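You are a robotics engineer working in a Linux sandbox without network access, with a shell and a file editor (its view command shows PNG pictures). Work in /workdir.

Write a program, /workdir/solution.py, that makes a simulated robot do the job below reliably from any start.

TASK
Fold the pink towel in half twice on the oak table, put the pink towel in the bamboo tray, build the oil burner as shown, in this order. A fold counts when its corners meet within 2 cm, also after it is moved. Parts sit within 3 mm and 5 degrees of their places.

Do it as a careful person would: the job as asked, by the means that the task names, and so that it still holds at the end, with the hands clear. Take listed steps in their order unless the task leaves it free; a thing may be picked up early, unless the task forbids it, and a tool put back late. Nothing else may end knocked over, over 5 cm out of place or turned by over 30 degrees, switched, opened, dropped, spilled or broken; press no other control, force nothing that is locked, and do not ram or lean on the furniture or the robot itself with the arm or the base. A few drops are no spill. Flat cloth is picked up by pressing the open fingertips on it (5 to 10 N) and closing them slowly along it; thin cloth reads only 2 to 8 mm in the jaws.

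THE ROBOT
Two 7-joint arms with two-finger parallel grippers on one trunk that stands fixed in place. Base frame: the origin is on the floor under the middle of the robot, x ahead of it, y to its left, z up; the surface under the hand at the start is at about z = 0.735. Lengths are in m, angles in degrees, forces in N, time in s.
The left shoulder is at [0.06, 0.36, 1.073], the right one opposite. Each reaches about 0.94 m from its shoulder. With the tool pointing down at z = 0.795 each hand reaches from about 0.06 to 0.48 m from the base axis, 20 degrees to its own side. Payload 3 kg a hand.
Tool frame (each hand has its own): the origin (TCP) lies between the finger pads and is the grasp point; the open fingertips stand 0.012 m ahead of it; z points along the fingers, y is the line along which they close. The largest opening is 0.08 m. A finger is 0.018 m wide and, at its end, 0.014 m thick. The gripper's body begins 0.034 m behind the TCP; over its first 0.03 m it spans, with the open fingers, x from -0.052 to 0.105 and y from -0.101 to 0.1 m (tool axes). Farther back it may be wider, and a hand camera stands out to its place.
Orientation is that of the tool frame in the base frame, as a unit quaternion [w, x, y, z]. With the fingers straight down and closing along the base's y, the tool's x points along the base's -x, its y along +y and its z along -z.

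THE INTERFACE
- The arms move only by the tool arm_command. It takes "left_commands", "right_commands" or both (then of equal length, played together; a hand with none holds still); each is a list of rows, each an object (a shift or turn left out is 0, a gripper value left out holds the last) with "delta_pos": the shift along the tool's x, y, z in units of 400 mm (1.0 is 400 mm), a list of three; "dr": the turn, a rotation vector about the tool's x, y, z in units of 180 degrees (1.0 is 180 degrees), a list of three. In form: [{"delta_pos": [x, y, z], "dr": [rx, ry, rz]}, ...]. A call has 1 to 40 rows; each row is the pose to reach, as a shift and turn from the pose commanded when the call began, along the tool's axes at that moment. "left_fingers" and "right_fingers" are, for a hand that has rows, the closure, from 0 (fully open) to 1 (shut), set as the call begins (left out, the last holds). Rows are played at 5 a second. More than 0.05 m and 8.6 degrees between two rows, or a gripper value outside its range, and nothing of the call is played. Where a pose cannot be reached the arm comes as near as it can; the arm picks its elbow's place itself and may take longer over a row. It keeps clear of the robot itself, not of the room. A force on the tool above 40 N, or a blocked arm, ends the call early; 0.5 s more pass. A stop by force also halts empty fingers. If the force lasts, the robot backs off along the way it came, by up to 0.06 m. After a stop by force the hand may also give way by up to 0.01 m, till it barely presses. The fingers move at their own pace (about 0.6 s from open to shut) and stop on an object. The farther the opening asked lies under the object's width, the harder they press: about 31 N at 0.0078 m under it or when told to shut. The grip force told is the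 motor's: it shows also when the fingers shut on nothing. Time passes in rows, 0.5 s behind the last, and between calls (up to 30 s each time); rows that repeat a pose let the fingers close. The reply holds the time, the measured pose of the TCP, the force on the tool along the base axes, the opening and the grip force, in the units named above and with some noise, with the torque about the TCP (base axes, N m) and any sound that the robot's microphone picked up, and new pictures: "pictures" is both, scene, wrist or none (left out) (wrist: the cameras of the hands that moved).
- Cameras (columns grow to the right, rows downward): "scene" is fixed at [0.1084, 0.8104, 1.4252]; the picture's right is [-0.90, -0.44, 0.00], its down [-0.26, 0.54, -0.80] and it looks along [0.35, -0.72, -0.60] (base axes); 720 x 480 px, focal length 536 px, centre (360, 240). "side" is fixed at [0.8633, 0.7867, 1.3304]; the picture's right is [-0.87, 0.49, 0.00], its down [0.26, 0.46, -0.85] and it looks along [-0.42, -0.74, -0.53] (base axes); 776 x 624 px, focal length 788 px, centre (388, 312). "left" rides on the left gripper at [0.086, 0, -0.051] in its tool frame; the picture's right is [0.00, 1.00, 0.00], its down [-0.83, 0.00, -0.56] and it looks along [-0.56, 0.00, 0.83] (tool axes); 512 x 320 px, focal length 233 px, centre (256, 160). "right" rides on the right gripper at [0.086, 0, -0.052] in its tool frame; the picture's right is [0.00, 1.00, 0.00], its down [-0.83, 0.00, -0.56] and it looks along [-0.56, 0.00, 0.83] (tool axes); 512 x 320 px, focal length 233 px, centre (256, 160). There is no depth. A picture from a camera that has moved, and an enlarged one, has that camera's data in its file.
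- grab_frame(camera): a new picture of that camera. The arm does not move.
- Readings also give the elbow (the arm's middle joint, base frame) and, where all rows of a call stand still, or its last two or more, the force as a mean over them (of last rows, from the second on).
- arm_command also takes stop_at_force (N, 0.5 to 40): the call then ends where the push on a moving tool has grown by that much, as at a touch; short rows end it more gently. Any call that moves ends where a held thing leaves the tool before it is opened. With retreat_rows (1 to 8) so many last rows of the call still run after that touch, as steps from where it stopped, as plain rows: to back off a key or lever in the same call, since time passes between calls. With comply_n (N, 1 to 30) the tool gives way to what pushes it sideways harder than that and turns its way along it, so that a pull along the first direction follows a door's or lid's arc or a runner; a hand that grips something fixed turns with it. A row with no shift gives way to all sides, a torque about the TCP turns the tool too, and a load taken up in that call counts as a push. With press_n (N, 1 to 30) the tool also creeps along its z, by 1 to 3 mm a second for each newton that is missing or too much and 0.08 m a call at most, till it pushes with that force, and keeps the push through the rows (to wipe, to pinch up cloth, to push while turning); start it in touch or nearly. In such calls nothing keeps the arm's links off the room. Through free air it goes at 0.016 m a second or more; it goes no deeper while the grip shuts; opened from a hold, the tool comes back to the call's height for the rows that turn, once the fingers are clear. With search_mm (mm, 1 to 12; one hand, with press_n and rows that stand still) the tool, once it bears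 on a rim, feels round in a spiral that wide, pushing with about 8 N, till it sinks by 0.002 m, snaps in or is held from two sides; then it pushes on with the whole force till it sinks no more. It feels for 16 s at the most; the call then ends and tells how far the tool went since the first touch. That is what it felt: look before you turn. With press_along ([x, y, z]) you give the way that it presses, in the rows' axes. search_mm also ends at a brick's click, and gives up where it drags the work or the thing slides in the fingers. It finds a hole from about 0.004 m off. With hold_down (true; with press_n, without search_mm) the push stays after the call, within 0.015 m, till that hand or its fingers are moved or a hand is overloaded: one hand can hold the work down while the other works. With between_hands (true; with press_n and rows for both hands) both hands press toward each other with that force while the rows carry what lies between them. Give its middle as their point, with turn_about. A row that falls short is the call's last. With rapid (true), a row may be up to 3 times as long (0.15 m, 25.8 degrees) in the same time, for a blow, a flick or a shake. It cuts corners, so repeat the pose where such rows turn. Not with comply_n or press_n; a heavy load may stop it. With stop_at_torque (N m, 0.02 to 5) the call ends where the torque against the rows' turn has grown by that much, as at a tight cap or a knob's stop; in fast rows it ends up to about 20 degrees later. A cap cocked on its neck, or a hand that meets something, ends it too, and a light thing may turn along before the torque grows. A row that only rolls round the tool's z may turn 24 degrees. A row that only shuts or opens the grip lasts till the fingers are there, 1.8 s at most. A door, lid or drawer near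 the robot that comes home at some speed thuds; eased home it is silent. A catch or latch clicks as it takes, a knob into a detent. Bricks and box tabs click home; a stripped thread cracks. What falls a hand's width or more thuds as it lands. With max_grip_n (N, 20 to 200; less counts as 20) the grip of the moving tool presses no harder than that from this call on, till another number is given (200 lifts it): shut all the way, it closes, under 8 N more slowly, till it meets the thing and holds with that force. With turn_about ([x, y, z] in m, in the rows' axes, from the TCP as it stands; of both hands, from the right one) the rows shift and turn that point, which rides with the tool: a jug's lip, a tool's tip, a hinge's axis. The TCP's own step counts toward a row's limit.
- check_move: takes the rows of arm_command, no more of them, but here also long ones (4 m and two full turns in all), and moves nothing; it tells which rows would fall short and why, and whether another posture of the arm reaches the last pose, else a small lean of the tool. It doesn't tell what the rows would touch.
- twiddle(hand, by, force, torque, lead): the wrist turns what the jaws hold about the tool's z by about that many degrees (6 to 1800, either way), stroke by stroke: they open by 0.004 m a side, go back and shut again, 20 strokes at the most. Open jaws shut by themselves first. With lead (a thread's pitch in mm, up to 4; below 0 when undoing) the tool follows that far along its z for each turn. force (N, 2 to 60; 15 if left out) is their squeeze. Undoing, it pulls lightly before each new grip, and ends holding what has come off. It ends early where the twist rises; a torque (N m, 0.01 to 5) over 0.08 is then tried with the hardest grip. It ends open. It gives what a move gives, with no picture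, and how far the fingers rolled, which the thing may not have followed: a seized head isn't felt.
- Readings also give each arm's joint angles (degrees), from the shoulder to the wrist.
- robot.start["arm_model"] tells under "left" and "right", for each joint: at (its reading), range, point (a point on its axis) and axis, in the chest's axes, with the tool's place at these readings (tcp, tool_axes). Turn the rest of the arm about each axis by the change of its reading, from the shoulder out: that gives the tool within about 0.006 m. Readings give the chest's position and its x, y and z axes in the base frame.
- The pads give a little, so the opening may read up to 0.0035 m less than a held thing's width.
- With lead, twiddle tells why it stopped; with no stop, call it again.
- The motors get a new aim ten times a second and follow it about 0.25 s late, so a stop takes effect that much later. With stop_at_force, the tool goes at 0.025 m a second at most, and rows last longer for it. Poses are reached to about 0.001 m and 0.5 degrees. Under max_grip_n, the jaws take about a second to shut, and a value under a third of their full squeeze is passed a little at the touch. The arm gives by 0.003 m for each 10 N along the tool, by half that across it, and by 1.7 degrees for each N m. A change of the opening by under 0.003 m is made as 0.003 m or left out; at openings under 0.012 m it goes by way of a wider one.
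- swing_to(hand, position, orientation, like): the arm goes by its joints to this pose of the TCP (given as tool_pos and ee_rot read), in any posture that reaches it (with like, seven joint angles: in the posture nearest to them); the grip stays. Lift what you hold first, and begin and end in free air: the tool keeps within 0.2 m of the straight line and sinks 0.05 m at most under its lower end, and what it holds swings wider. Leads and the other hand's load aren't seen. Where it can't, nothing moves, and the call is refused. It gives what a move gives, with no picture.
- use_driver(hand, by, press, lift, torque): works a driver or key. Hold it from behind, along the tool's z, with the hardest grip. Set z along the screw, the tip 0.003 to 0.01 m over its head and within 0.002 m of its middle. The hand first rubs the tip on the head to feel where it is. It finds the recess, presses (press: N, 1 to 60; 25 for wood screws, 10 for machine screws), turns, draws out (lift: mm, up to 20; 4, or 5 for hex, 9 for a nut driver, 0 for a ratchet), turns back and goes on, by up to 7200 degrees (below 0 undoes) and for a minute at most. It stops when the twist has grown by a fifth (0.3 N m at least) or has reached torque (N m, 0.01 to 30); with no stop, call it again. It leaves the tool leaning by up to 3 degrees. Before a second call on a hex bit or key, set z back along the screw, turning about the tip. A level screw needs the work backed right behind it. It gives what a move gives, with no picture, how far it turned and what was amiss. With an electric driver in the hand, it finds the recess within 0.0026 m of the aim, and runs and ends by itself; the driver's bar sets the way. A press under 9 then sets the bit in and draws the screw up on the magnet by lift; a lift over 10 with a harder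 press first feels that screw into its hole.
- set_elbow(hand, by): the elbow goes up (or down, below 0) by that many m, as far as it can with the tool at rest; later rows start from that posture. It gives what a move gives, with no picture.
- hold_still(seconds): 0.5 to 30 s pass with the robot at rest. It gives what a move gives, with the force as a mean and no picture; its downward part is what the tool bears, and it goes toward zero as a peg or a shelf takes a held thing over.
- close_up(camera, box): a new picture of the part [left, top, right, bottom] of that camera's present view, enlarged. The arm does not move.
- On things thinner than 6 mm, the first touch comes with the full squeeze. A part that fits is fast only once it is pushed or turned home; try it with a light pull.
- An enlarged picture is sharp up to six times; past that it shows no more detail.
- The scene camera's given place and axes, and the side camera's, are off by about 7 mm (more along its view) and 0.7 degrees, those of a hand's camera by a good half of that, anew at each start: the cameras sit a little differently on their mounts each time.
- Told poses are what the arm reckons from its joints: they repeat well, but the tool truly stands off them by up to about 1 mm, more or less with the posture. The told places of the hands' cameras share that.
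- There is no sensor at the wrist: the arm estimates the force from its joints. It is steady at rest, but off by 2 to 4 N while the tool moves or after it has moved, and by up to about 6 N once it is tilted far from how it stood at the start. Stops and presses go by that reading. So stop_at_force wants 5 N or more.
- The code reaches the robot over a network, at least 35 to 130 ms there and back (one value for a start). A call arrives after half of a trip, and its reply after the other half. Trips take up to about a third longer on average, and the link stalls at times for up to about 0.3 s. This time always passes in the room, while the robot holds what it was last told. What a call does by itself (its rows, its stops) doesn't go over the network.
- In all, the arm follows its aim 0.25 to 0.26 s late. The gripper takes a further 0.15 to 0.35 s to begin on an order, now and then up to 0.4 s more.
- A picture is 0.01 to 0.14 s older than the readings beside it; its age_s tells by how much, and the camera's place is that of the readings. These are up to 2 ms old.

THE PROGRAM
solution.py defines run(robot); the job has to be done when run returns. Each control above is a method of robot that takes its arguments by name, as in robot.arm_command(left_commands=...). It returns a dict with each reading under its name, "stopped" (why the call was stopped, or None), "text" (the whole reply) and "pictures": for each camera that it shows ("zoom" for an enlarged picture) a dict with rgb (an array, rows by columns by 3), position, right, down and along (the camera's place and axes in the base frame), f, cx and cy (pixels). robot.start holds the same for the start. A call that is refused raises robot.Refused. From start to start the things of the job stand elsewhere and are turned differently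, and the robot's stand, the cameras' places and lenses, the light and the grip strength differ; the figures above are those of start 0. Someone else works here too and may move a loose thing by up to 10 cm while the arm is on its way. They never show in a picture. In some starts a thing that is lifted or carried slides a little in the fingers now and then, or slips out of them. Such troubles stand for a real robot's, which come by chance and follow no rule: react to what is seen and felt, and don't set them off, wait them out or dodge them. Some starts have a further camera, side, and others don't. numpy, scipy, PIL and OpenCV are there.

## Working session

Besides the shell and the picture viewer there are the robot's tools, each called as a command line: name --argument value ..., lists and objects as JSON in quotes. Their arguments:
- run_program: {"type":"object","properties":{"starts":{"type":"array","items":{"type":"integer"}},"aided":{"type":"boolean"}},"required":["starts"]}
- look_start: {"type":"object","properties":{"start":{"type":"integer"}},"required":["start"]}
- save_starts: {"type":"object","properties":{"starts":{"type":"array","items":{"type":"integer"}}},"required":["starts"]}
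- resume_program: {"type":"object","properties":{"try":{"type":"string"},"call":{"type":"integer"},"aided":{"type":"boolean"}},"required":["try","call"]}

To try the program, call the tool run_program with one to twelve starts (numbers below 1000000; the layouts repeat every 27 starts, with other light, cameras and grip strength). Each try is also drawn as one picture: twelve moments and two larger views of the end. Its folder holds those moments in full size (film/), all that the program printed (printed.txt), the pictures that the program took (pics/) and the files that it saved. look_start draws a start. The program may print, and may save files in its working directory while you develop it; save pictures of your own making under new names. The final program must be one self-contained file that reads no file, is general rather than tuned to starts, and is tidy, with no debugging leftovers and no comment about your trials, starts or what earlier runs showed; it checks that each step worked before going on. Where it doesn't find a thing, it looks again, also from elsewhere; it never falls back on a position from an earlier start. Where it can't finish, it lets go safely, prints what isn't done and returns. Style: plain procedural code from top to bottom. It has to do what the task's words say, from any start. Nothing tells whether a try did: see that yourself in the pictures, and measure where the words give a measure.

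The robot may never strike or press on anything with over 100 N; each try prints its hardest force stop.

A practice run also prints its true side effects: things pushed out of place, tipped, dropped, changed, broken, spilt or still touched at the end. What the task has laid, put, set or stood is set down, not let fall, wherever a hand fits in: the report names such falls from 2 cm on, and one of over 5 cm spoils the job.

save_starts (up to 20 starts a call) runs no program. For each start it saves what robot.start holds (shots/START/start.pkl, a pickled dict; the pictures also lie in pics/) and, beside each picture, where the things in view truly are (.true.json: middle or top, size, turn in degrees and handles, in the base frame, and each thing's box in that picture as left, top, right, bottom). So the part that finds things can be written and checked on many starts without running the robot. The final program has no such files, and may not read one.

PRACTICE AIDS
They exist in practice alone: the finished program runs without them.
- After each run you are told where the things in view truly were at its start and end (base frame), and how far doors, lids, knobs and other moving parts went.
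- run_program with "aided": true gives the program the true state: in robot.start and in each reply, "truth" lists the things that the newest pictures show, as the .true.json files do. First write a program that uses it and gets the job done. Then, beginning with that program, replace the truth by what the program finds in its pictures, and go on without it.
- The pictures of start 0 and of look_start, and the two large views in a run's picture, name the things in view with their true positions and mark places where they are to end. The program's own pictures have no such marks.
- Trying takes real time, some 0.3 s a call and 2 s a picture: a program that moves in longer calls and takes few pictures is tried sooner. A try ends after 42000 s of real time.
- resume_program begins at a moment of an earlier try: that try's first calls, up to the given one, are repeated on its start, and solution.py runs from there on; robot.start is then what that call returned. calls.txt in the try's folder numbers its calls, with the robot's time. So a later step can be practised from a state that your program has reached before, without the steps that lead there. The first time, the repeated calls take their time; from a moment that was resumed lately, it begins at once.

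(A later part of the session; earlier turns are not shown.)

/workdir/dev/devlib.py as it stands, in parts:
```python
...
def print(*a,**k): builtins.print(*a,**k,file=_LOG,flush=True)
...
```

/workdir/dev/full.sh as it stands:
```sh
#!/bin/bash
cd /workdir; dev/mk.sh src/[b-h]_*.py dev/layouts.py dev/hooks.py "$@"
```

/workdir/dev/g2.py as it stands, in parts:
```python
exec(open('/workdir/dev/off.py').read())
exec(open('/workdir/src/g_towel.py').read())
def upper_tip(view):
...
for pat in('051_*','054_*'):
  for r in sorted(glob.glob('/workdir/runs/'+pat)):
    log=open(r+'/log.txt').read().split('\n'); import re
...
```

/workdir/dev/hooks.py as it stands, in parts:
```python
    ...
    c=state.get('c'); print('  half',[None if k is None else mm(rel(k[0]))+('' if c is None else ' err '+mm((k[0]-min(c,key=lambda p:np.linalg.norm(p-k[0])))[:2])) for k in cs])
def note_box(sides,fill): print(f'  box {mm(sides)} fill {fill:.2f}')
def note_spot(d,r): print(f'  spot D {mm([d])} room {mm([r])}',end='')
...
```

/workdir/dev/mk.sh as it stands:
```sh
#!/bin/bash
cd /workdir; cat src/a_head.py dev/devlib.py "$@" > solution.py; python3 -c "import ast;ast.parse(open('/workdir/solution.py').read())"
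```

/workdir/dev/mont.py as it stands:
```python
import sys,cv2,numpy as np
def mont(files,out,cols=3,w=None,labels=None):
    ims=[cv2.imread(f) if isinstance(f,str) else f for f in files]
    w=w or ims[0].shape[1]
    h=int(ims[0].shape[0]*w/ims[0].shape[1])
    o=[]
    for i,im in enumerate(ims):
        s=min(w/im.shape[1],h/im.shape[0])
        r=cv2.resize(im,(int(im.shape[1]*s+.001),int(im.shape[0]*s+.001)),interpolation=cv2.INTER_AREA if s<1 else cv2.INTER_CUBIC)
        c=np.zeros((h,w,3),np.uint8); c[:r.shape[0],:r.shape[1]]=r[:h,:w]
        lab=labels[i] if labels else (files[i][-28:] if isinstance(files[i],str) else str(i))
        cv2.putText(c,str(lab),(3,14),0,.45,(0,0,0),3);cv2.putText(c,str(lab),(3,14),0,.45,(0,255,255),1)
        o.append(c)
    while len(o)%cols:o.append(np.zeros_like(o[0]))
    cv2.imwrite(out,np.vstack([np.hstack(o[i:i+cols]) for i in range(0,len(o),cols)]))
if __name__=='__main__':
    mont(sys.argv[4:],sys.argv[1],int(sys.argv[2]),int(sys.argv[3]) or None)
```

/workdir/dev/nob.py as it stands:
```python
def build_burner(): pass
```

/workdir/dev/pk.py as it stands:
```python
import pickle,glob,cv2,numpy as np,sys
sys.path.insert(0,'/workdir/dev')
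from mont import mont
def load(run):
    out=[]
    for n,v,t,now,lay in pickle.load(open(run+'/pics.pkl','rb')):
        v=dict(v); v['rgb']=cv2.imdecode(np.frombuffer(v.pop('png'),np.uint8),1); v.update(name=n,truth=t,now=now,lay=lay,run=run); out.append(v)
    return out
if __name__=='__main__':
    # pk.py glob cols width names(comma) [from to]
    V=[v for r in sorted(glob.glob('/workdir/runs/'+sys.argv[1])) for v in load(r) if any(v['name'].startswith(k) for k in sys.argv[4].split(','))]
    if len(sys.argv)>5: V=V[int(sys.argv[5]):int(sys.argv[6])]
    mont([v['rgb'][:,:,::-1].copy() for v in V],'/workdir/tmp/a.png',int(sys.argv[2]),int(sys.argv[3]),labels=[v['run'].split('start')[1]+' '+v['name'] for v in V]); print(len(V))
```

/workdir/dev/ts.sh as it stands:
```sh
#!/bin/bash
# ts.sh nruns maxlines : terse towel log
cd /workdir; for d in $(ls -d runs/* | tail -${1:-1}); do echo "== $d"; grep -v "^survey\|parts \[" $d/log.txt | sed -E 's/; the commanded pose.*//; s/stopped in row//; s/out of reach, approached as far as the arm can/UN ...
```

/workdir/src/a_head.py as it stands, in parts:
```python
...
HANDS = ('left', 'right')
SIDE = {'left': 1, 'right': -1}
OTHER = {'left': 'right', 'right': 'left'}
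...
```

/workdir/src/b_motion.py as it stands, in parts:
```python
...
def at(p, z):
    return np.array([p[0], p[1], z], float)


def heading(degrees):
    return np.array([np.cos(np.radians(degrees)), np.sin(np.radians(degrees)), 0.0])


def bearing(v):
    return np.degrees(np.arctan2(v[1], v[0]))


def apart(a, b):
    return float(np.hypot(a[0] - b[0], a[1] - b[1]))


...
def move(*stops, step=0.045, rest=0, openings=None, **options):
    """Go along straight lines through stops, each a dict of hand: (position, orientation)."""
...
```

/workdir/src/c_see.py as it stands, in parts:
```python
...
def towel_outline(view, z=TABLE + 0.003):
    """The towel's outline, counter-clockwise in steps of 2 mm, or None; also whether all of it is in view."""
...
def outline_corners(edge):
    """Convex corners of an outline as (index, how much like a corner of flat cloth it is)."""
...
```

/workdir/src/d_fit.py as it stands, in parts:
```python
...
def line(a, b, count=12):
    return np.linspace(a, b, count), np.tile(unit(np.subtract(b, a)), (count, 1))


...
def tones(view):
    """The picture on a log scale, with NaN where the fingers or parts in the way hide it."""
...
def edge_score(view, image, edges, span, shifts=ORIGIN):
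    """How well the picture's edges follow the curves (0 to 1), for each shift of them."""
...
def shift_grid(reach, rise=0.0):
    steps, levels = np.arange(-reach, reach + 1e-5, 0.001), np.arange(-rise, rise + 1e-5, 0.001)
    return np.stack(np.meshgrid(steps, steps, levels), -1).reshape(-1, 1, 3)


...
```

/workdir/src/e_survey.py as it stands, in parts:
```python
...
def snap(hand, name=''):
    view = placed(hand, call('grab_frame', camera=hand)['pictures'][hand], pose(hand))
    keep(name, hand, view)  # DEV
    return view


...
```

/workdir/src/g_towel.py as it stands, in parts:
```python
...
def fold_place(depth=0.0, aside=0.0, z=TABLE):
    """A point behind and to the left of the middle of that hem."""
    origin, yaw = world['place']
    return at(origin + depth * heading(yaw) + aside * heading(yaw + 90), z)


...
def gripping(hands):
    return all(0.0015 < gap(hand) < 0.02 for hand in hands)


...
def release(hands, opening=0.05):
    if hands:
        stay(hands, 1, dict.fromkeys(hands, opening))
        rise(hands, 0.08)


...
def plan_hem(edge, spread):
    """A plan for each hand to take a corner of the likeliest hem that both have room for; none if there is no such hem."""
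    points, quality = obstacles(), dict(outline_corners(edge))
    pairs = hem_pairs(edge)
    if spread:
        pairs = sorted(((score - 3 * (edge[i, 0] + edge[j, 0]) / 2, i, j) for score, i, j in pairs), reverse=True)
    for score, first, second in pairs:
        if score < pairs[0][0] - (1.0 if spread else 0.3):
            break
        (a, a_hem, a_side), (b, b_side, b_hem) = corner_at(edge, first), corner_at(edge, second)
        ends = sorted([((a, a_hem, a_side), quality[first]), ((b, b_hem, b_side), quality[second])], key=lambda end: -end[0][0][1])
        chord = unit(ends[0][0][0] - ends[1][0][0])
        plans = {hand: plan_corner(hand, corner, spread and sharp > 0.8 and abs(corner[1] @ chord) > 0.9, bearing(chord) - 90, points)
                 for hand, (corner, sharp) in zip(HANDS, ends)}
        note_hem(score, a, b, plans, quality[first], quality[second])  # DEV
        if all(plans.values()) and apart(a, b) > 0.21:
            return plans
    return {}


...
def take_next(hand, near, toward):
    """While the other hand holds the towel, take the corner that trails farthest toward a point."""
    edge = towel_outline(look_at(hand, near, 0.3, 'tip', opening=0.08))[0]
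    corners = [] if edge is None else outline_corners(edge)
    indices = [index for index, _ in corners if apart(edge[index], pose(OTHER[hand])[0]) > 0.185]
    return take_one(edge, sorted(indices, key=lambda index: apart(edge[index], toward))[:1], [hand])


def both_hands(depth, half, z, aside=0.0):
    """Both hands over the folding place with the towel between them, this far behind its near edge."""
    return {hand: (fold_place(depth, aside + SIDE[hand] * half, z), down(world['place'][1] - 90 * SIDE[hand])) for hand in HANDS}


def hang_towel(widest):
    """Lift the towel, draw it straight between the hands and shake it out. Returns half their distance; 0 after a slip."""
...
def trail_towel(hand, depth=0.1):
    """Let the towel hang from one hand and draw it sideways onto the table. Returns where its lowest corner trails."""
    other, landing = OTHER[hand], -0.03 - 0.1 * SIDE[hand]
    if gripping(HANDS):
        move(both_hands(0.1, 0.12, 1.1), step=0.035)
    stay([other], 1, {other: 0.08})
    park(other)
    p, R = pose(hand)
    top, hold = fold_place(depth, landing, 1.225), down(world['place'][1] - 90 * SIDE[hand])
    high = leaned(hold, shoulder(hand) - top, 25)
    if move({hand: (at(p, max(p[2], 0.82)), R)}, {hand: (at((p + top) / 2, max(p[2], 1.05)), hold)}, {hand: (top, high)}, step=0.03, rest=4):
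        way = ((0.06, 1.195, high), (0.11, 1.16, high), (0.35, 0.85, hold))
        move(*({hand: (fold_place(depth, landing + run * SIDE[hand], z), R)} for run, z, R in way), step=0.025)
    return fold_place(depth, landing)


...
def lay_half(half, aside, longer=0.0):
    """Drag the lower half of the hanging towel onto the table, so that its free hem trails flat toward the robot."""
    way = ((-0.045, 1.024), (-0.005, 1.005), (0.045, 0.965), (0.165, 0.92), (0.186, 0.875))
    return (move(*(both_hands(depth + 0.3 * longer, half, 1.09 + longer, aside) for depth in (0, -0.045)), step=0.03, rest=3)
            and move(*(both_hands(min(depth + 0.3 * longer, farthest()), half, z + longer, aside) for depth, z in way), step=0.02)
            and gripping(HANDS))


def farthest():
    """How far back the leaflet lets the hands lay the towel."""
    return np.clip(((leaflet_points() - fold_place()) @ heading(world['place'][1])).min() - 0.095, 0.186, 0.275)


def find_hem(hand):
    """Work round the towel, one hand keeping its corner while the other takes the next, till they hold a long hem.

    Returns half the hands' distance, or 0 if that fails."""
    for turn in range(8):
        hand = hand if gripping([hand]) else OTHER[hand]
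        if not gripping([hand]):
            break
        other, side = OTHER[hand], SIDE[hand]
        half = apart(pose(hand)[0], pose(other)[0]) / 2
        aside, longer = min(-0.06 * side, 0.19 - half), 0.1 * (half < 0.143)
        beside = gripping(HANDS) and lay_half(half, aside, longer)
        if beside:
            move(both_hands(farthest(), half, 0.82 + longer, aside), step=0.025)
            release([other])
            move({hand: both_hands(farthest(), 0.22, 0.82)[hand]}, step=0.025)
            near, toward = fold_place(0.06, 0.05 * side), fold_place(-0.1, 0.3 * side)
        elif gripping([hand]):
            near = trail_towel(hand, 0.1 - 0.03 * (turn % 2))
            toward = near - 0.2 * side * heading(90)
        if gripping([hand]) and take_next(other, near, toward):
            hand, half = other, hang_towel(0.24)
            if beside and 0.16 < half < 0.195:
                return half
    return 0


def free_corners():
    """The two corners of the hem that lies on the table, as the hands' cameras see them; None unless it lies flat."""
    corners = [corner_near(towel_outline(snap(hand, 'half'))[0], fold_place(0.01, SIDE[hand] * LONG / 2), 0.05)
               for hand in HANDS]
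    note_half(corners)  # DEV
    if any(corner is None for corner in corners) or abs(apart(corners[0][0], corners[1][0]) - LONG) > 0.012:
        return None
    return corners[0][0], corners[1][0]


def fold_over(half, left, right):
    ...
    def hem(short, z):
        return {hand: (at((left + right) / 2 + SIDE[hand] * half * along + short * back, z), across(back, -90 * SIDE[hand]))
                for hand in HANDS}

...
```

```bash
cd /workdir && dev/ts.sh 4 70 | cut -c1-700 | sed -n 1,22p; python3 dev/pk.py '054_start1' 4 400 half,strip,top,packet
```

```text
== runs/054_start0
@36 spread: open 0.35 109,20 -8,-82 208,-154 201,62 ;hem 2.12 179,-196 203,63 len 259 q 0.49 0.75 BB ;bite 3.8 ;bite 4.6 ;@55 taut 307
@65 spread: open 0.75 -1,181 8,-211 248,-97 211,186 ;hem 2.76 -2,180 6,-215 len 395 q 0.86 0.82 PP ;edge 4.2 ;edge 5.6 ;@86 taut 353 ;half ['-11,201 err -1,2', '-11,-198 err -2,-0'] ;Ul
@101 STRIP L 10,-12 R -1,12 ;box 409,161 fill 0.93 ;spot D 71 room 14 edge 10.9 ;top 4,6 rim gap 43
@117 PACKET spread 28 : -1,12 18,-7 7,1 | at -9,264 ;box 208,165 fill 0.92 ;bite 9.5
@132 TRAY spread 27 : -1,13 15,-2 -8,12 | at 18,5 ;box 208,167 fill 0.90
END t 262.3 calls 133
== runs/054_start1
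@58 spread: open 0.34 209,71 71,-0 275,-118 316,106 ;hem 2.81 252,-139 318,108 len 256 q 0.81 0.85 -B ;@58 one r 252,-139 dir 94 true 31 ;bite 6.5 ;@71 one l 137,45 dir -85 true 1 ;bite 4.9 ;@82 taut 479 ;@91 one r 153,10 dir 3 true 3 ;bite 12.2 z 759 ;@101 taut 227 ;[@109 left hand UNREACHED: row 10 (row 10: the arm would meet the other arm;short by 0.015 m and 5.0 degrees)] ;Ul ;[@112 left hand UNREACHED: row 9 (row 9: the arm would meet the other arm;short by 0.016 m and 1.0 degrees)] ;@113 one l 74,-103 dir 19 true 2 ;[@114 left hand UNREACHED: row 1 (row 1: the arm would meet the other arm;short by 0.04 m and 7.0 degrees)] ;Ul ;[@117 left hand UNREACHED: row 10 (row 10: the arm would me
@183 spread: open 0.49 298,-29 19,-120 209,-176 205,183 ;@183 one r 16,-122 dir 35 true 4 ;bite 4.4 ;@196 one l 57,119 dir -93 true 6 ;bite 3.9 z 748 ;@206 taut 480 ;@215 one r 89,23 dir 8 true 1 ;bite 4.9 ;@225 taut 254 ;[@233 left hand UNREACHED: row 10 (row 10: the arm would meet the other arm;short by 0.012 m and 4.0 degrees)] ;Ul ;[@236 left hand UNREACHED: row 9 (row 9: the arm would meet the other arm;short by 0.016 m and 1.0 degrees)] ;@237 one l 9,-75 dir 32 true 1 ;[@238 left hand UNREACHED: row 1 (row 1: the arm would meet the other arm;short by 0.008 m and 7.0 degrees)] ;Ul ;[@241 left hand UNREACHED: row 18 (row 18: the arm would meet the other arm;short by 0.016 m and 5.0 degre
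== runs/054_start14
 ;Ul
@75 spread: open 0.32 193,97 175,-59 380,28 234,166 ;hem 1.96 397,-11 238,180 len 248 q 0.52 0.83 -- ;@75 one l 152,133 dir -55 true 55 ;Ur ;bite 4.0 z 758 ;@92 one r 46,-80 dir 49 true 1 ;bite 3.7 ;@103 taut 452 ;[@111 left hand UNREACHED: row 14 (row 14: the arm would meet the other arm;short by 0.011 m and 4.0 degrees)] ;Ul ;[@114 left hand UNREACHED: row 9 (row 9: the arm would meet the other arm;short by 0.008 m and 0.0 degrees)] ;@115 one l 79,-141 dir 1 true 2 ;[@116 left hand UNREACHED: row 1 (row 1: the arm would meet the other arm;short by 0.036 m and 5.0 degrees)] ;Ul ;[@119 left hand UNREACHED: row 10 (row 10: the arm would meet the other arm;short by 0.047 m and 0.0 degrees)] ;@
@257 spread: open 0.46 124,141 151,-142 43,59 200,240 ;hem 3.42 154,-142 205,251 len 396 q 0.83 0.94 -B ;@257 one r 154,-142 dir 109 true 3 ;bite 4.0 ;@270 one l 39,72 dir -50 true 0 ;bite 4.0 ;@280 taut 480 ;[@288 right hand UNREACHED: row 11 (row 11: the arm would meet the other arm;short by 0.012 m and 3.0 degrees)] ;Ur ;[@291 right hand UNREACHED: row 9 (row 9: the arm would meet the other arm;short by 0.01 m and 0.0 degrees)] ;@292 one r 89,48 dir -11 true 1 ;[@293 right hand UNREACHED: row 1 (row 1: the arm would meet the other arm;short by 0.042 m and 7.0 degrees)] ;Ur ;bite 4.8 ;@305 taut 264 ;@314 one l 48,-111 dir 42 true 0 ;[@315 left hand UNREACHED: row 1 (row 1: the arm would me
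== runs/054_start9
@69 spread: open 0.32 205,77 68,8 257,-112 263,101 ;hem 1.25 229,-141 209,143 len 285 q 0.46 0.68 BB ;bite 8.8 ;bite 4.8 ;@88 taut 353
@98 spread: open 0.63 204,238 34,-96 270,-180 263,140 ;hem 1.63 150,216 33,-94 len 331 q 0.35 0.82 PP ;edge 5.7 z 755 ;[@116 2 (right hand): the held thing left the tool] ;edge 5.7 ;@119 taut 301
@129 spread: open 0.75 243,231 232,-147 5,-146 4,105 ;hem 2.37 14,179 4,-145 len 324 q 0.88 0.91 PP ;edge 12.6 z 754 ;edge 4.2 ;[@156 left hand UNREACHED: row 8 (row 8: the arm would meet the other arm;short by 0.013 m and 4.0 degrees)] ;Ul ;[@159 left hand UNREACHED: row 9 (row 9: the arm would meet the other arm;short by 0.013 m and 1.0 degrees)] ;@166 one l 132,39 dir -134 true 75 ;bite 7.6 ;@177 taut 470 ;@186 one r 107,-96 dir 36 true 2 ;bite 4.6 ;@196 taut 383
@206 spread: open 0.44 178,211 206,-142 60,-108 201,47 ;@206 one r 280,-147 dir 138 true 74 ;bite 6.9 ;@219 one l 92,21 dir -67 true 34 ;bite 7.6 ;@229 taut 357 ;@238 one r 138,-94 dir 17 true 49 ;bite 9.5 z 754 ;@248 taut 315 ;[@256 left hand UNREACHED: row 4 (row 4: the arm would meet the other arm;short by 0.025 m and 7.0 degrees)] ;Ul ;[@260 left hand UNREACHED: row 8 (row 8: the arm would meet the other arm;short by 0.031 m and 1.0 degrees)] ;@261 one l 60,117 dir -33 true 4 ;[@262 left hand UNREACHED: row 1 (row 1: the arm would meet the other arm;short by 0.038 m and 7.0 degrees)] ;[@263 left hand UNREACHED: row 1 (row 1: the arm would meet the other arm;short by 0.041 m and 0.0 degre
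@371 spread: open 0.45 139,85 68,237 75,157 59,-150 ;@371 one r 61,-150 dir 96 true 2 ;bite 4.2 ;@384 one l 99,101 dir -87 true 2 ;bite 4.0 z 747
6
```

View /workdir/tmp/a.png

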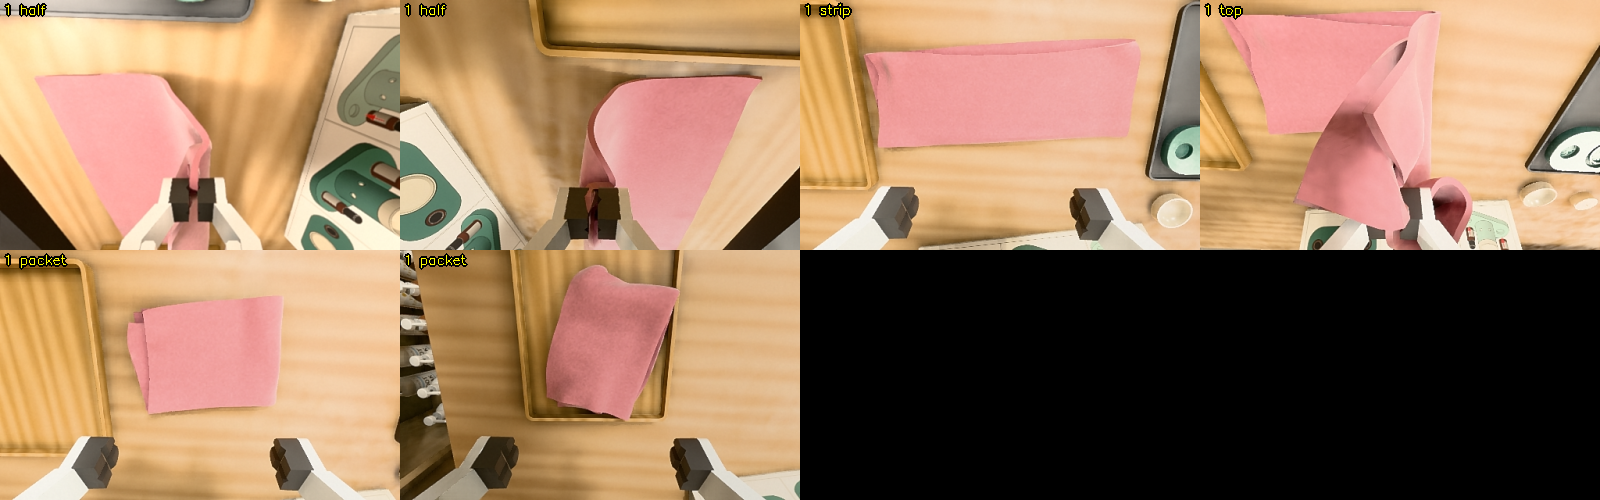

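```bash
cd /workdir && python3 - <<'EOF'
s=open('src/g_towel.py').read()
a=s.index('def find_hem(hand):'); b=s.index('def free_corners():')
s=s[:a]+'''def upper_tip():
    """Of the two corners that trail from a held diagonal, the one on top: the hand on its side, and its place.

    Its hem runs on across the cloth beneath, past the notch between the two."""
    found = [(0, 'right', fold_place(0.06, -0.09))]
    for camera in HANDS:
        view = snap(camera, 'tips')
        edge = towel_outline(view)[0]
        corners = [] if edge is None else [index for index, _ in outline_corners(edge)]
        tips = sorted(corners, key=lambda index: apart(edge[index], fold_place(-0.2)))[:2]
        if len(tips) == 2 and apart(*edge[tips]) < 0.22:
            left, right = sorted(tips, key=lambda index: -edge[index, 1])
            run = np.roll(edge, -left, 0)[:(right - left) % len(edge) + 1]
            notch = run[np.argmax(np.cross(run - edge[left], edge[left] - edge[right])[:, 2])]
            for hand, tip in zip(HANDS, edge[[left, right]]):
                hems = [line(notch + 0.015 * heading(yaw), notch + 0.06 * heading(yaw), 24)
                        for yaw in bearing(notch - tip) + np.arange(-12, 13, 2)]
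                found.append((max(edge_score(view, tones(view), hem, 1.5, shift_grid(0.003)).max() for hem in hems), hand, tip))
    note_tips(found)  # DEV
    return max(found, key=lambda option: option[0])[1:]


def find_hem(hand):
    """Get from any hold on the towel to its diagonal, by the corners that hang lowest, and from there to a long hem.

    Returns half the hands' distance, or 0 if that fails."""
    half = 0
    for turn in range(7):
        diagonal = half > 0.205 and lay_half(half, -0.02) and move(both_hands(farthest(), half, 0.83, -0.02), step=0.025, rest=1)
        hand = hand if gripping([hand]) else OTHER[hand]
        if diagonal:
            free, near = upper_tip()
            hand, toward = OTHER[free], near
            release([free])
        elif gripping([hand]):
            near = trail_towel(hand, 0.1 - 0.03 * (turn % 2))
            toward = near - 0.2 * SIDE[hand] * heading(90)
        half = 0
        if gripping([hand]) and take_next(OTHER[hand], near, toward):
            hand, half = OTHER[hand], hang_towel(0.24)
            if diagonal and 0.16 < half < 0.195:
                return half
    return 0


'''+s[b:]
s=s.replace('''        way = ((0.06, 1.195, high), (0.11, 1.16, high), (0.35, 0.85, hold))''','''        way = ((0.1, 1.175, high), (0.2, 1.125, hold), (0.37, 0.86, hold))''')
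s=s.replace('''at((left + right) / 2 + SIDE[hand] * half * along + short * back, z)''','''at((left + right) / 2 + (SIDE[hand] * half - 0.006) * along + short * back, z)''')
s=s.replace('''        pairs = sorted(((score - 3 * (edge[i, 0] + edge[j, 0]) / 2, i, j) for score, i, j in pairs), reverse=True)''','''        pairs = sorted(((score - 3 * (edge[i, 0] + edge[j, 0]) / 2, i, j) for score, i, j in pairs
                        if apart(edge[i], edge[j]) > 0.345), reverse=True)''')
open('src/g_towel.py','w').write(s)
h=open('dev/hooks.py').read()
h=h.replace("def note_box(","def note_tips(f): print('  tips',' '.join(f'{h[0]}{s:.2f}' for s,h,_ in f[1:]))\ndef note_box(")
open('dev/hooks.py','w').write(h)
EOF
sed -n '/^def take_towel/,/^def fold_once/p' src/g_towel.py | head -5; dev/full.sh dev/nob.py
```

```text
def take_towel(layered):
    """Look at the towel and hang it up by a long hem; if its corners may lie on each other, begin with one hand.

    Returns half the hands' distance, or 0 after a mishap, and whether both hands hold the hem flat."""
    edge = see_towel(fold_place(0.125), 0.39, 'spread')
```

run_program --starts '[1,14,9,12]' --aided true

```text
start 1: the program ran to its end; ended at 543 s after 262 calls; force stops 1, the hardest at 40 N; side effects: none; picture: runs/055_start1/film.png
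truly, at the start (base frame, m): pink towel middle [0.536, 0.004, 0.754], its own corners [[0.547, 0.069, 0.738], [0.411, -0.007, 0.738], [0.619, -0.118, 0.739], [0.653, 0.107, 0.739]], 34% lying open; oak table top [0.585, 0.01, 0.735], turned -90.0 degrees; bamboo tray top [0.445, -0.335, 0.74], turned -90.0 degrees; burner base middle [0.513, 0.345, 0.746], turned -90.0 degrees; unlit tealight middle [0.645, 0.399, 0.743], turned 32.0 degrees; burner chimney middle [0.366, 0.42, 0.773], turned 127.0 degrees; oil dish middle [0.405, 0.155, 0.745], turned 31.0 degrees; geranium oil bottle middle [0.413, 0.292, 0.769], turned 34.0 degrees; geranium oil bottle middle [0.333, 0.206, 0.765], turned -178.0 degrees; burner parts tray middle [0.435, 0.355, 0.739], turned -90.0 degrees; oil burner leaflet middle [0.785, 0.061, 0.868], turned -81.0 degrees; bamboo tray middle [0.445, -0.335, 0.745], turned -90.0 degrees
truly, at the end (base frame, m): pink towel middle [0.462, -0.325, 0.755], its own corners [[0.536, -0.412, 0.751], [0.548, -0.41, 0.75], [0.536, -0.413, 0.768], [0.54, -0.405, 0.743]], 25% lying open; oak table top [0.585, 0.01, 0.735], turned -90.0 degrees; bamboo tray top [0.445, -0.335, 0.74], turned -90.0 degrees; burner base middle [0.513, 0.345, 0.746], turned -90.0 degrees; unlit tealight middle [0.645, 0.399, 0.743], turned 32.0 degrees; burner chimney middle [0.366, 0.42, 0.773], turned 127.0 degrees; oil dish middle [0.627, 0.292, 0.745], turned 33.0 degrees; geranium oil bottle middle [0.407, 0.331, 0.769], turned 34.0 degrees; geranium oil bottle middle [0.427, 0.492, 0.765], turned -178.0 degrees; burner parts tray middle [0.435, 0.355, 0.739], turned -90.0 degrees; bamboo tray middle [0.445, -0.335, 0.745], turned -90.0 degrees; rose toner bottle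 middle [0.534, -0.766, 0.832], turned 142.0 degrees; rose toner bottle middle [0.458, -0.763, 0.832], turned 167.0 degrees; rose toner bottle middle [0.606, -0.767, 0.832], turned 168.0 degrees; rose toner bottle middle [0.679, -0.763, 0.832], turned -171.0 degrees; hand cream tube middle [0.359, -0.757, 0.812], turned -178.0 degrees
truly, parts that move: till cash key slides from 0 (shut) to 2 (open) mm: -0 at the start, -0 to -0 on the way, -0 at the end

start 14: the program ran to its end; ended at 1563 s after 777 calls; force stops 2, the hardest at 45 N; side effects: pressed on retail3 with the arm or base; picture: runs/055_start14/film.png
truly, at the start (base frame, m): pink towel middle [0.593, 0.058, 0.754], its own corners [[0.547, 0.117, 0.738], [0.511, -0.036, 0.738], [0.724, 0.027, 0.74], [0.595, 0.181, 0.751]], 32% lying open; oak table top [0.635, 0.06, 0.735], turned -90.0 degrees; bamboo tray top [0.495, -0.285, 0.74], turned -90.0 degrees; burner base middle [0.618, 0.281, 0.746], turned -89.0 degrees; unlit tealight middle [0.499, 0.272, 0.747], turned 32.0 degrees; burner chimney middle [0.517, 0.343, 0.773], turned -89.0 degrees; oil dish middle [0.338, 0.194, 0.745], turned 5.0 degrees; geranium oil bottle middle [0.365, 0.315, 0.765], turned 80.0 degrees; geranium oil bottle middle [0.386, 0.573, 0.765], turned -41.0 degrees; bamboo tray middle [0.495, -0.285, 0.745], turned -90.0 degrees; burner parts tray middle [0.54, 0.289, 0.739], turned -89.0 degrees; oil burner leaflet middle [0.839, 0.116, 0.868], turned -92.0 degrees
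truly, at the end (base frame, m): pink towel middle [0.439, 0.149, 0.752], its own corners [[0.467, 0.147, 0.738], [0.492, 0.292, 0.742], [0.431, 0.204, 0.742], [0.375, -0.055, 0.738]], 40% lying open; oak table top [0.635, 0.06, 0.735], turned -90.0 degrees; bamboo tray top [0.495, -0.285, 0.74], turned -90.0 degrees; burner base middle [0.618, 0.281, 0.746], turned -89.0 degrees; unlit tealight middle [0.496, 0.323, 0.747], turned 22.0 degrees; burner chimney middle [0.516, 0.443, 0.769], turned -89.0 degrees; oil dish middle [0.477, 0.522, 0.745], turned -115.0 degrees; geranium oil bottle middle [0.397, 0.422, 0.765], turned 82.0 degrees; geranium oil bottle middle [0.386, 0.573, 0.765], turned -41.0 degrees; face scrub tube middle [0.564, -0.712, 1.125], turned -179.0 degrees; face scrub tube middle [0.647, -0.71, 1.125], turned -179.0 degrees; face scrub tube middle [0.562, -0.771, 1.125], turned -178.0 degrees; face scrub tube middle [0.476, -0.773, 1.125], turned 178.0 degrees; face scrub tube middle [0.725, -0.711, 1.125], turned 179.0 degrees; face scrub tube middle [0.646, -0.773, 1.125], turned 178.0 degrees; face scrub tube middle [0.728, -0.773, 1.125], turned -178.0 degrees

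start 9: the program ran to its end; ended at 2072 s after 945 calls; force stops 1, the hardest at 40 N; side effects: none; picture: runs/055_start9/film.png
truly, at the start (base frame, m): pink towel middle [0.551, -0.072, 0.755], its own corners [[0.557, -0.003, 0.738], [0.43, -0.088, 0.738], [0.632, -0.184, 0.74], [0.612, 0.028, 0.738]], 32% lying open; oak table top [0.635, -0.09, 0.735], turned -90.0 degrees; bamboo tray top [0.495, -0.435, 0.74], turned -90.0 degrees; burner base middle [0.639, 0.158, 0.746], turned -91.0 degrees; unlit tealight middle [0.477, 0.103, 0.747], turned -171.0 degrees; burner chimney middle [0.54, 0.225, 0.773], turned -91.0 degrees; oil dish middle [0.407, 0.398, 0.745], turned -107.0 degrees; geranium oil bottle middle [0.376, 0.122, 0.765], turned -135.0 degrees; geranium oil bottle middle [0.47, 0.206, 0.769], turned -174.0 degrees; burner parts tray middle [0.561, 0.17, 0.739], turned -91.0 degrees; oil burner leaflet middle [0.844, -0.188, 0.868], turned -93.0 degrees; bamboo tray middle [0.495, -0.435, 0.745], turned -90.0 degrees
truly, at the end (base frame, m): pink towel middle [0.515, -0.426, 0.756], its own corners [[0.6, -0.493, 0.743], [0.574, -0.505, 0.789], [0.592, -0.503, 0.773], [0.598, -0.508, 0.76]], 24% lying open; oak table top [0.635, -0.09, 0.735], turned -90.0 degrees; bamboo tray top [0.495, -0.435, 0.74], turned -90.0 degrees; burner base middle [0.639, 0.158, 0.746], turned -91.0 degrees; unlit tealight middle [0.637, 0.311, 0.743], turned -171.0 degrees; burner chimney middle [0.537, 0.331, 0.769], turned -92.0 degrees; oil dish middle [0.407, 0.398, 0.745], turned -107.0 degrees; geranium oil bottle middle [0.377, 0.231, 0.765], turned -135.0 degrees; geranium oil bottle middle [0.477, 0.232, 0.769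], turned -174.0 degrees; bamboo tray middle [0.495, -0.435, 0.745], turned -90.0 degrees

start 12: the program ran to its end; ended at 1616 s after 777 calls; force stops 1, the hardest at 40 N; side effects: none; picture: runs/055_start12/film.png
truly, at the start (base frame, m): pink towel middle [0.645, -0.095, 0.754], its own corners [[0.635, -0.026, 0.738], [0.527, -0.135, 0.738], [0.746, -0.19, 0.74], [0.712, 0.035, 0.74]], 35% lying open; oak table top [0.735, -0.04, 0.735], turned -90.0 degrees; bamboo tray top [0.595, -0.385, 0.74], turned -90.0 degrees; burner base middle [0.69, 0.205, 0.746], turned -97.0 degrees; unlit tealight middle [0.692, 0.462, 0.743], turned 35.0 degrees; burner chimney middle [0.598, 0.282, 0.773], turned -97.0 degrees; oil dish middle [0.483, 0.424, 0.745], turned -68.0 degrees; geranium oil bottle middle [0.424, 0.231, 0.765], turned 85.0 degrees; geranium oil bottle middle [0.608, 0.22, 0.769], turned -83.0 degrees; burner parts tray middle [0.613, 0.225, 0.739], turned -97.0 degrees; bamboo tray middle [0.595, -0.385, 0.745], turned -90.0 degrees; oil burner leaflet middle [0.884, -0.159, 0.868], turned -93.0 degrees
truly, at the end (base frame, m): pink towel middle [0.608, -0.381, 0.753], its own corners [[0.693, -0.449, 0.761], [0.705, -0.46, 0.752], [0.699, -0.463, 0.743], [0.689, -0.45, 0.768]], 26% lying open; oak table top [0.735, -0.04, 0.735], turned -90.0 degrees; bamboo tray top [0.595, -0.385, 0.74], turned -90.0 degrees; burner base middle [0.684, 0.2, 0.746], turned -95.0 degrees; unlit tealight middle [0.692, 0.462, 0.743], turned 35.0 degrees; burner chimney middle [0.597, 0.382, 0.769], turned -98.0 degrees; oil dish middle [0.483, 0.424, 0.745], turned -68.0 degrees; geranium oil bottle middle [0.507, 0.267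, 0.769], turned 89.0 degrees; geranium oil bottle middle [0.696, 0.361, 0.765], turned -83.0 degrees; bamboo tray middle [0.595, -0.385, 0.745], turned -90.0 degrees; burner parts tray middle [0.608, 0.218, 0.739], turned -95.0 degrees
truly, parts that move: tan lotion pump slides from 0 (shut) to 13 (open) mm: -0 at the start, -0 to -0 on the way, -0 at the end
```

```bash
cd /workdir && cat > dev/tt.py <<'EOF'
# tt.py GLOB [maxchars] : very terse towel log
import sys,glob,re
for r in sorted(glob.glob('/workdir/runs/'+sys.argv[1])):
    o=[]
    for l in open(r+'/log.txt'):
        l=l.strip()
        if m:=re.search(r'@(\d+) t=\S+ spread: open (\S+)',l): o.append(f'\n@{m[1]} S{m[2][1:]}')
        if m:=re.search(r'hem \S+ \S+ \S+ len (\d+) q \S+ \S+ (\S\S)',l): o.append(m[2]+m[1])
        if m:=re.search(r'one (\w) \S+ dir \S+ (true (\d+))?',l): o.append(f'1{m[1]}({m[3]})')
        if m:=re.search(r'(bite|edge) gap (\S+)',l):
            if not 3<float(m[2])<6.5: o.append(m[1][0]+m[2])
        if m:=re.search(r'@(\d+) taut (\d+)',l): o.append(f'T{m[2]}')
        if m:=re.search(r'tips (.*)',l): o.append('<'+m[1].replace('0.','.')+'>')
        if l.startswith('half') and 'None' in l: o.append('half?')
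        if m:=re.search(r'@(\d+) (STRIP|PACKET|TRAY) (.*?)( \| at.*)?$',l): o.append(f'\n@{m[1]} {m[2]} {m[3]}')
        if m:=re.search(r'box (\S+) fill (\S+)',l): o.append(f'[{m[1]} {m[2][1:]}]')
        if m:=re.search(r'\[@(\d+) (.*)\]',l):
            k='slip' if 'left the tool' in l else 'MEET' if 'meet' in l else 'LIM' if 'reach' in l else 'STOP:'+m[2][:40]
            o.append(f'!{k}@{m[1]}')
        if m:=re.search(r'unwind (\w)',l): o.append('U'+m[1])
        if l.startswith(('END','Not','Trace','NOTE')) or 'Error' in l: o.append('\n'+l)
    print('==',r.split('/')[-1],' '.join(o)[:int(sys.argv[2]) if len(sys.argv)>2 else 1500])
EOF
python3 dev/tt.py '055*' 2200
```

```text
== 055_start1 
@58 S.34 -B255 1r(31) b7.0 1l(2) T480 <l.00 r.00 l.26 r.00> 1l(1) T316 1r(51) b7.8 T441 <l.23 r.03 l.12 r.00> 1l(2) !MEET@132 !MEET@133 Ul T301 1r(4) b8.3 T479 <l.00 r.00> 1r(1) T346 
@192 S.88 PP401 Ur T354 
@228 STRIP L -0,-13 R 5,3 [409,154 .96] e12.2 
@244 PACKET spread 13 : 5,2 12,-5 8,-1 [210,159 .93] !STOP:stopped in row 1 (right hand): the force@253 b10.7 
@259 TRAY spread 12 : -7,4 -5,-8 -8,4 [203,162 .92] Ur 
END t 542.9 calls 262
== 055_start12 
@58 S.35 
@60 S.35 B-267 1l(5) 1r(2) T412 1l(2) T480 <l.42 r.28 l.00 r.00> 1l(1) T347 
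@133 S.85 
@135 S.85 -P402 --389 1r(3) 1l(1) T480 <l.00 r.01 l.27 r.43> 1r(3) b6.9 T348 Ul 
@192 S.45 1r(2) 1l(1) !STOP:stopped in row 1 (left hand): the force @212 b7.4 T479 <l.15 r.38 l.45 r.12> !MEET@224 Ul !MEET@227 1l(2) T348 
@248 S.84 -P399 1r(3) 1l(1) T480 <l.00 r.03 l.00 r.00> 1r(2) T349 
@301 S.41 
@303 S.41 
@305 S.41 
@307 S.41 1r(5) 1l(2) T480 <l.42 r.16 l.00 r.02> 1l(1) Ul 1l(2) 1l(1) T479 <l.54 r.31 l.00 r.00> 1l(1) Ul 1l(1) T479 <l.34 r.45 l.00 r.00> 1r(1) T347 
@450 S.4 
@452 S.4 
@454 S.4 
@456 S.4 1r(8) 1l(4) T480 <l.12 r.43 l.00 r.00> 1r(1) T335 Ul 
@513 S.48 
@515 S.48 
@517 S.48 
@519 S.48 1r(25) 1l(2) T480 <l.18 r.05 l.00 r.00> 1l(1) T354 
@573 S.86 -P402 1r(3) 1l(1) b6.6 T343 Ur 1r(6) T481 <l.32 r.65 l.00 r.00> 1r(2) b7.7 T348 Ul 
@651 S.53 
@653 S.53 
@655 S.53 
@657 S.53 1r(34) 1l(1) T480 <l.58 r.11 l.00 r.00> 1l(1) T349 
@711 S.77 PP402 T353 
@744 STRIP L -4,-22 R -2,-2 [416,159 .92] e6.7 
@760 PACKET spread 15 : -1,-2 5,12 13,3 [204,161 .94] b9.6 
@776 TRAY spread 19 : 3,-6 14,6 13,10 [202,162 .93] 
END t 1615.8 calls 777
== 055_start14 Ul 
@75 S.32 --248 --165 1l(55) b8.1 1r(21) b10.6 1r(0) T423 <l.04 r.07 l.62 r.55> 1l(3) !MEET@126 !MEET@127 !MEET@128 !MEET@129 !MEET@130 !MEET@131 !MEET@132 !MEET@133 !MEET@134 !MEET@135 !MEET@136 !MEET@137 !MEET@138 !MEET@139 !MEET@140 !MEET@141 !MEET@142 Ul !MEET@144 !MEET@146 !MEET@147 !MEET@148 !MEET@149 !MEET@150 !MEET@151 !MEET@152 !MEET@153 !MEET@154 !MEET@155 !MEET@156 !MEET@157 !MEET@158 !MEET@159 !MEET@160 !MEET@161 !MEET@162 Ul 1l(2) T480 <l.38 r.45 l.01 r.00> 1r(1) T356 
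@208 S.44 1r(2) 1l(2) !STOP:stopped in row 1 (left hand): the force @228 T479 <l.42 r.38 l.00 r.00> 1l(1) T354 
@262 S.85 
@264 S.85 -P405 1r(30) 1l(1) T480 <l.21 r.52> 1r(1) T352 
@318 S.39 
@320 S.39 
@322 S.39 
@324 S.39 1r(31) b9.1 1l(68) T448 <l.00 r.00 l.00 r.00> 1r(2) T378 
@378 S.39 
@380 S.39 
@382 S.39 
@384 S.39 1r(3) !STOP:stopped in row 1 (right hand): the force@390 1l(51) b0.6 b0.0 T473 <l.00 r.00 l.00 r.00> 1r(1) T365 Ul 
@462 S.34 
@464 S.34 
@466 S.34 1r(5) b2.9 1l(0) T479 !STOP:the right forearm leant on something, up@492 !STOP:the right forearm leant on something, up@493 !STOP:the right forearm leant on something, up@494 !STOP:the right forearm leant on something, up@495 !STOP:the right forearm leant on something, up@496 !STOP:the right forearm leant on something, up@497 !STOP:the right forearm leant on something, up@499 !STOP:the right forearm leant on something, up@500 !STOP:the right forearm leant on something, up@501 !STOP:the right forearm leant on something, up@502 !STOP:the right forearm leant on something, up@504 !STOP:the right forearm leant on something, up@505 !STOP:the right forearm leant on something, up@506 !STOP:the right forearm leant on something, up@507 !STOP:the right forearm leant on something, up@509 !STOP:the right forearm leant on something, up@510 !STOP:the right forearm leant on something, up@511 !STOP:the right forearm leant on something, up@512 !STOP:the right forearm leant on something, up@514 !STOP:the right forearm leant on something, up@515 !STOP:the right forearm leant on something, up@516 !STOP:the right forearm leant on something, up@517 !STOP:the right forearm leant on something, up@519 !STOP:the right forearm leant on something
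== 055_start9 
@69 S.32 BB243 b7.3 b7.3 T283 1r(3) b8.0 T282 1l(35) b7.6 T454 <l.50 r.00> 1l(61) b8.0 T301 1r(18) b9.9 T349 1l(8) b7.1 T403 1r(0) T480 <l.04 r.06 l.00 r.00> 1r(18) T328 
@231 S.75 
@233 S.75 
@235 S.75 
@237 S.75 BB383 T354 Ul 
@270 S.44 1r(65) b6.9 1l(34) 1l(36) T314 1r(82) b7.8 T423 <l.00 r.00 l.00 r.00> 1r(1) T363 
@356 S.53 1r(1) 1l(4) b7.6 T479 <l.06 r.08 l.01 r.00> 1r(1) T354 Ul 
@413 S.37 1r(5) 1l(4) T322 Ur 1r(1) T480 <l.03 r.01> 1l(71) T382 
@486 S.7 -B410 1r(3) 1l(3) T480 <l.03 r.08 l.00 r.00> 1r(2) T250 Ul 1l(5) !STOP:stopped in row 1 (left hand): the force @547 T479 <l.06 r.03 l-.05 r.12> 1r(2) T363 
@580 S.86 PP400 Ur T353 Ul 
@619 STRIP L -13,-14 R 6,-3 [427,159 .89] e8.0 
@635 PACKET spread 22 : 4,-2 10,-7 22,0 [206,158 .93] b8.8 
@650 TRAY spread 164 : -102,-120 -91,-136 -92,-116 
@652 TRAY spread 164 : -102,-120 -91,-136 -92,-116 [232,151 .84] 
@654 S.25 
@656 S.25 1r(81) 1l(17) T348 1r(3) T317 1l(3) T480 <l.30 r.43 l.03 r.19> 1r(9) T245 Ul 1l(6) T480 <l.00 r.00 l.00 r.00> 1r(3) b8.6 T327 
@785 S.31 1l(2) 1r(1) T481 <l.00 r.00 l.00 r.00> 1r(1) T352 Ul 
@844 S.83 BP397 T353 
@874 S.86 PP399 Ur T353 Ul 
@913 STRIP L 3,-15 R -19,1 [418,160 .89] e7.1 
@929 PACKET spread 21 : -19,-1 -11,5 -7,16 [205,164 .87] b8.6 
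@944 TRAY spread 29 : -15,2 -10,8 -12,26 [205,161 .87] 
END t 2071.8 calls 945
```

```bash
cd /workdir && python3 dev/pk.py '055_start12' 4 400 tips 0 16; grep -n "hem .* -P\|hem .* --" runs/055_start12/log.txt | head; grep -n -B3 "STOP\|the force" runs/055_start12/log.txt | cut -c1-250 | head -8;  grep -n -B4 -m1 "leant" runs/055_start14/log.txt | cut -c1-350
```

```text
16
20:  hem 2.31 35,216 45,-186 len 402 q 0.66 0.87 -P
21:  hem 1.59 309,-174 282,214 len 389 q 0.97 0.67 --
47:  hem 2.54 22,204 52,-194 len 399 q 0.83 0.96 -P
114:  hem 2.59 30,224 33,-177 len 402 q 0.88 0.87 -P
33-  @192 one r 39,-195 dir 55 true 2
34-  r shift 2,3 (0.9) @199 bite gap 6.2 z 751
35-  @205 one l 137,84 dir -98 true 1
36:  l shift -1,1 (0.5)   [@212 stopped in row 1 (left hand): the force on the tool passed its limit at 40 N]
117-  r shift -1,-0 (1.1)    r [74, 35, -29, 133, 48, 22, -9] @473 bite gap 2.9 z 747
118-  @479 one l 73,32 dir -122 true 0
119-  l shift -0,0 (0.3) @486 bite gap 6.0 z 750
120-  @490 taut 479 gaps 3.4,2.7
121:  [@492 the right forearm leant on something, up to 29 N stopped in row 4 (right hand): the arm was blocked]
```

View /workdir/tmp/a.png

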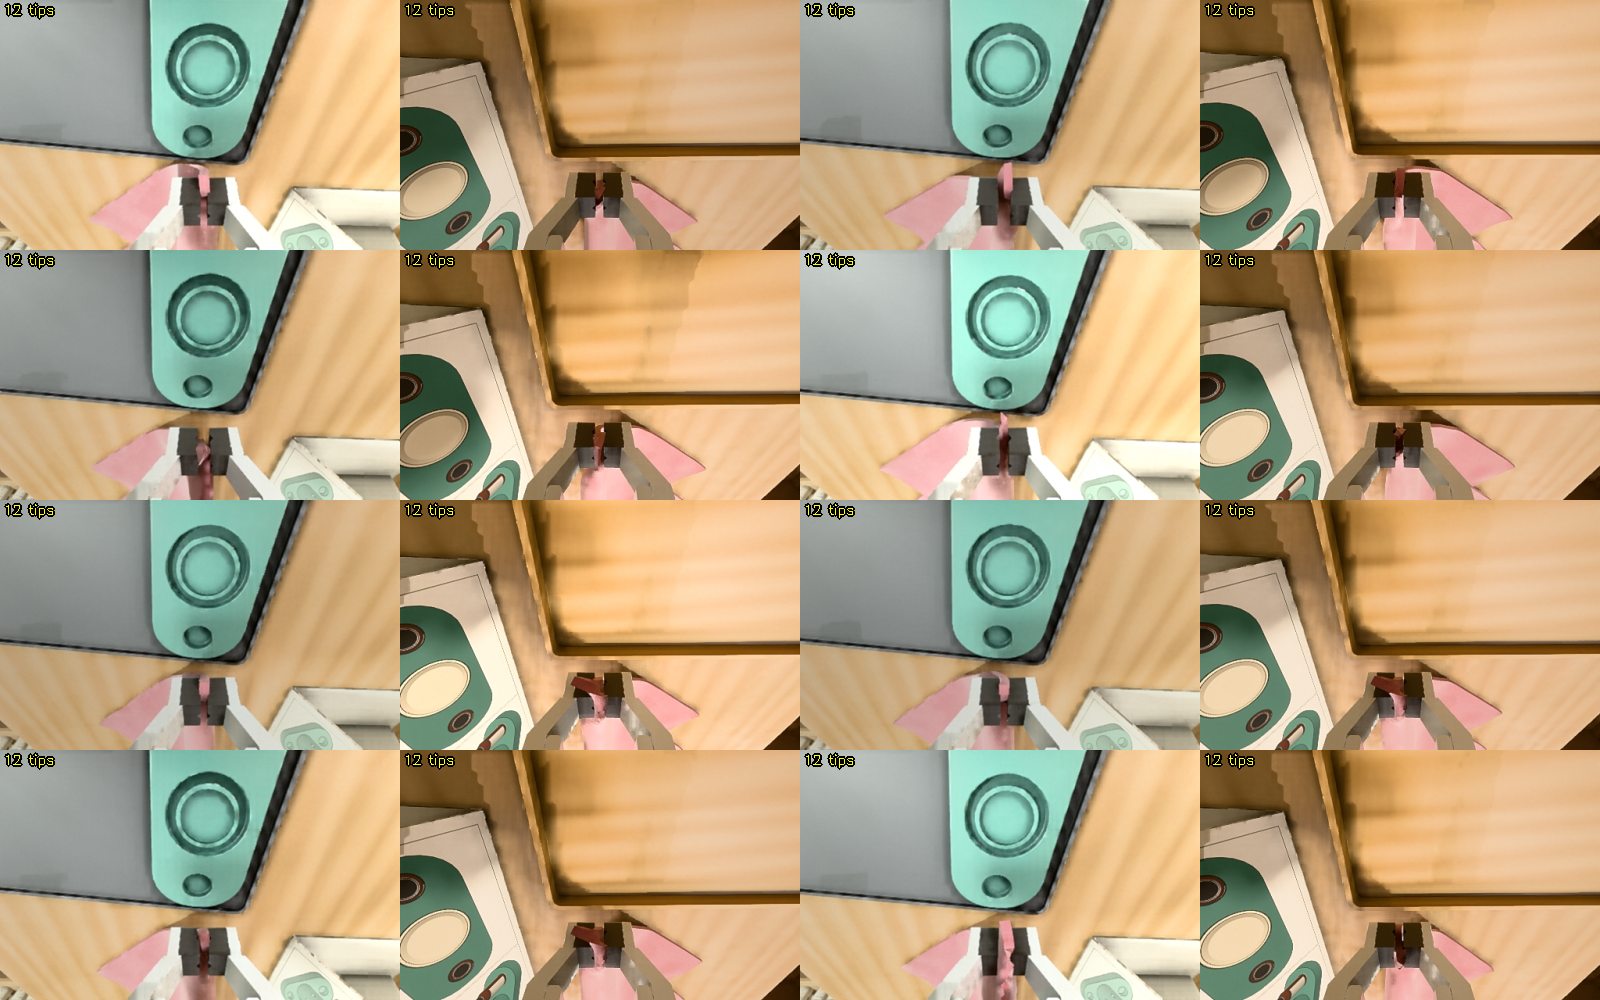

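```bash
cd /workdir && python3 - <<'EOF'
import pickle,glob,numpy as np
np.set_printoptions(precision=2,suppress=True)
R=[]
for f in sorted(glob.glob('shots/*/start.pkl'),key=lambda f:int(f.split('/')[1])):
    s=pickle.load(open(f,'rb')); p=s['pictures']['scene']; R.append([*p['position'],p['f'],'side' in s['pictures']])
R=np.array(R); print(len(R),R.min(0),R.max(0),R.mean(0)); print(R[::4,:4])
EOF
grep -n "tips" runs/055_start12/log.txt | head -3; python3 dev/res.py '055_start12' tips 0; sed -n 1,3p runs/055_start12/calls.txt
```

```text
40 [ -0.09  -0.79   1.39 297.3    1.  ] [  0.98   1.55   2.15 659.4    1.  ] [  0.38   0.34   1.56 532.25   1.  ]
[[  0.11   0.81   1.43 536.  ]
 [  0.3    0.71   1.41 514.  ]
 [  0.75   0.72   1.39 541.7 ]
 [  0.89  -0.55   1.67 440.5 ]
 [  0.16   0.73   1.45 569.7 ]
 [ -0.08  -0.01   1.5  349.9 ]
 [ -0.09  -0.01   1.5  297.3 ]
 [  0.08   0.76   1.41 536.5 ]
 [  0.94   0.44   1.7  551.7 ]
 [  0.23  -0.79   1.53 564.5 ]]
14:  tips l0.42 r0.28 l0.00 r0.00
27:  tips l0.00 r0.01 l0.27 r0.43
39:  tips l0.15 r0.38 l0.45 r0.12
055_start12 call 108 t 213.9
1 2.2 s arm_command
2 2.3 s grab_frame
3 2.4 s grab_frame
```

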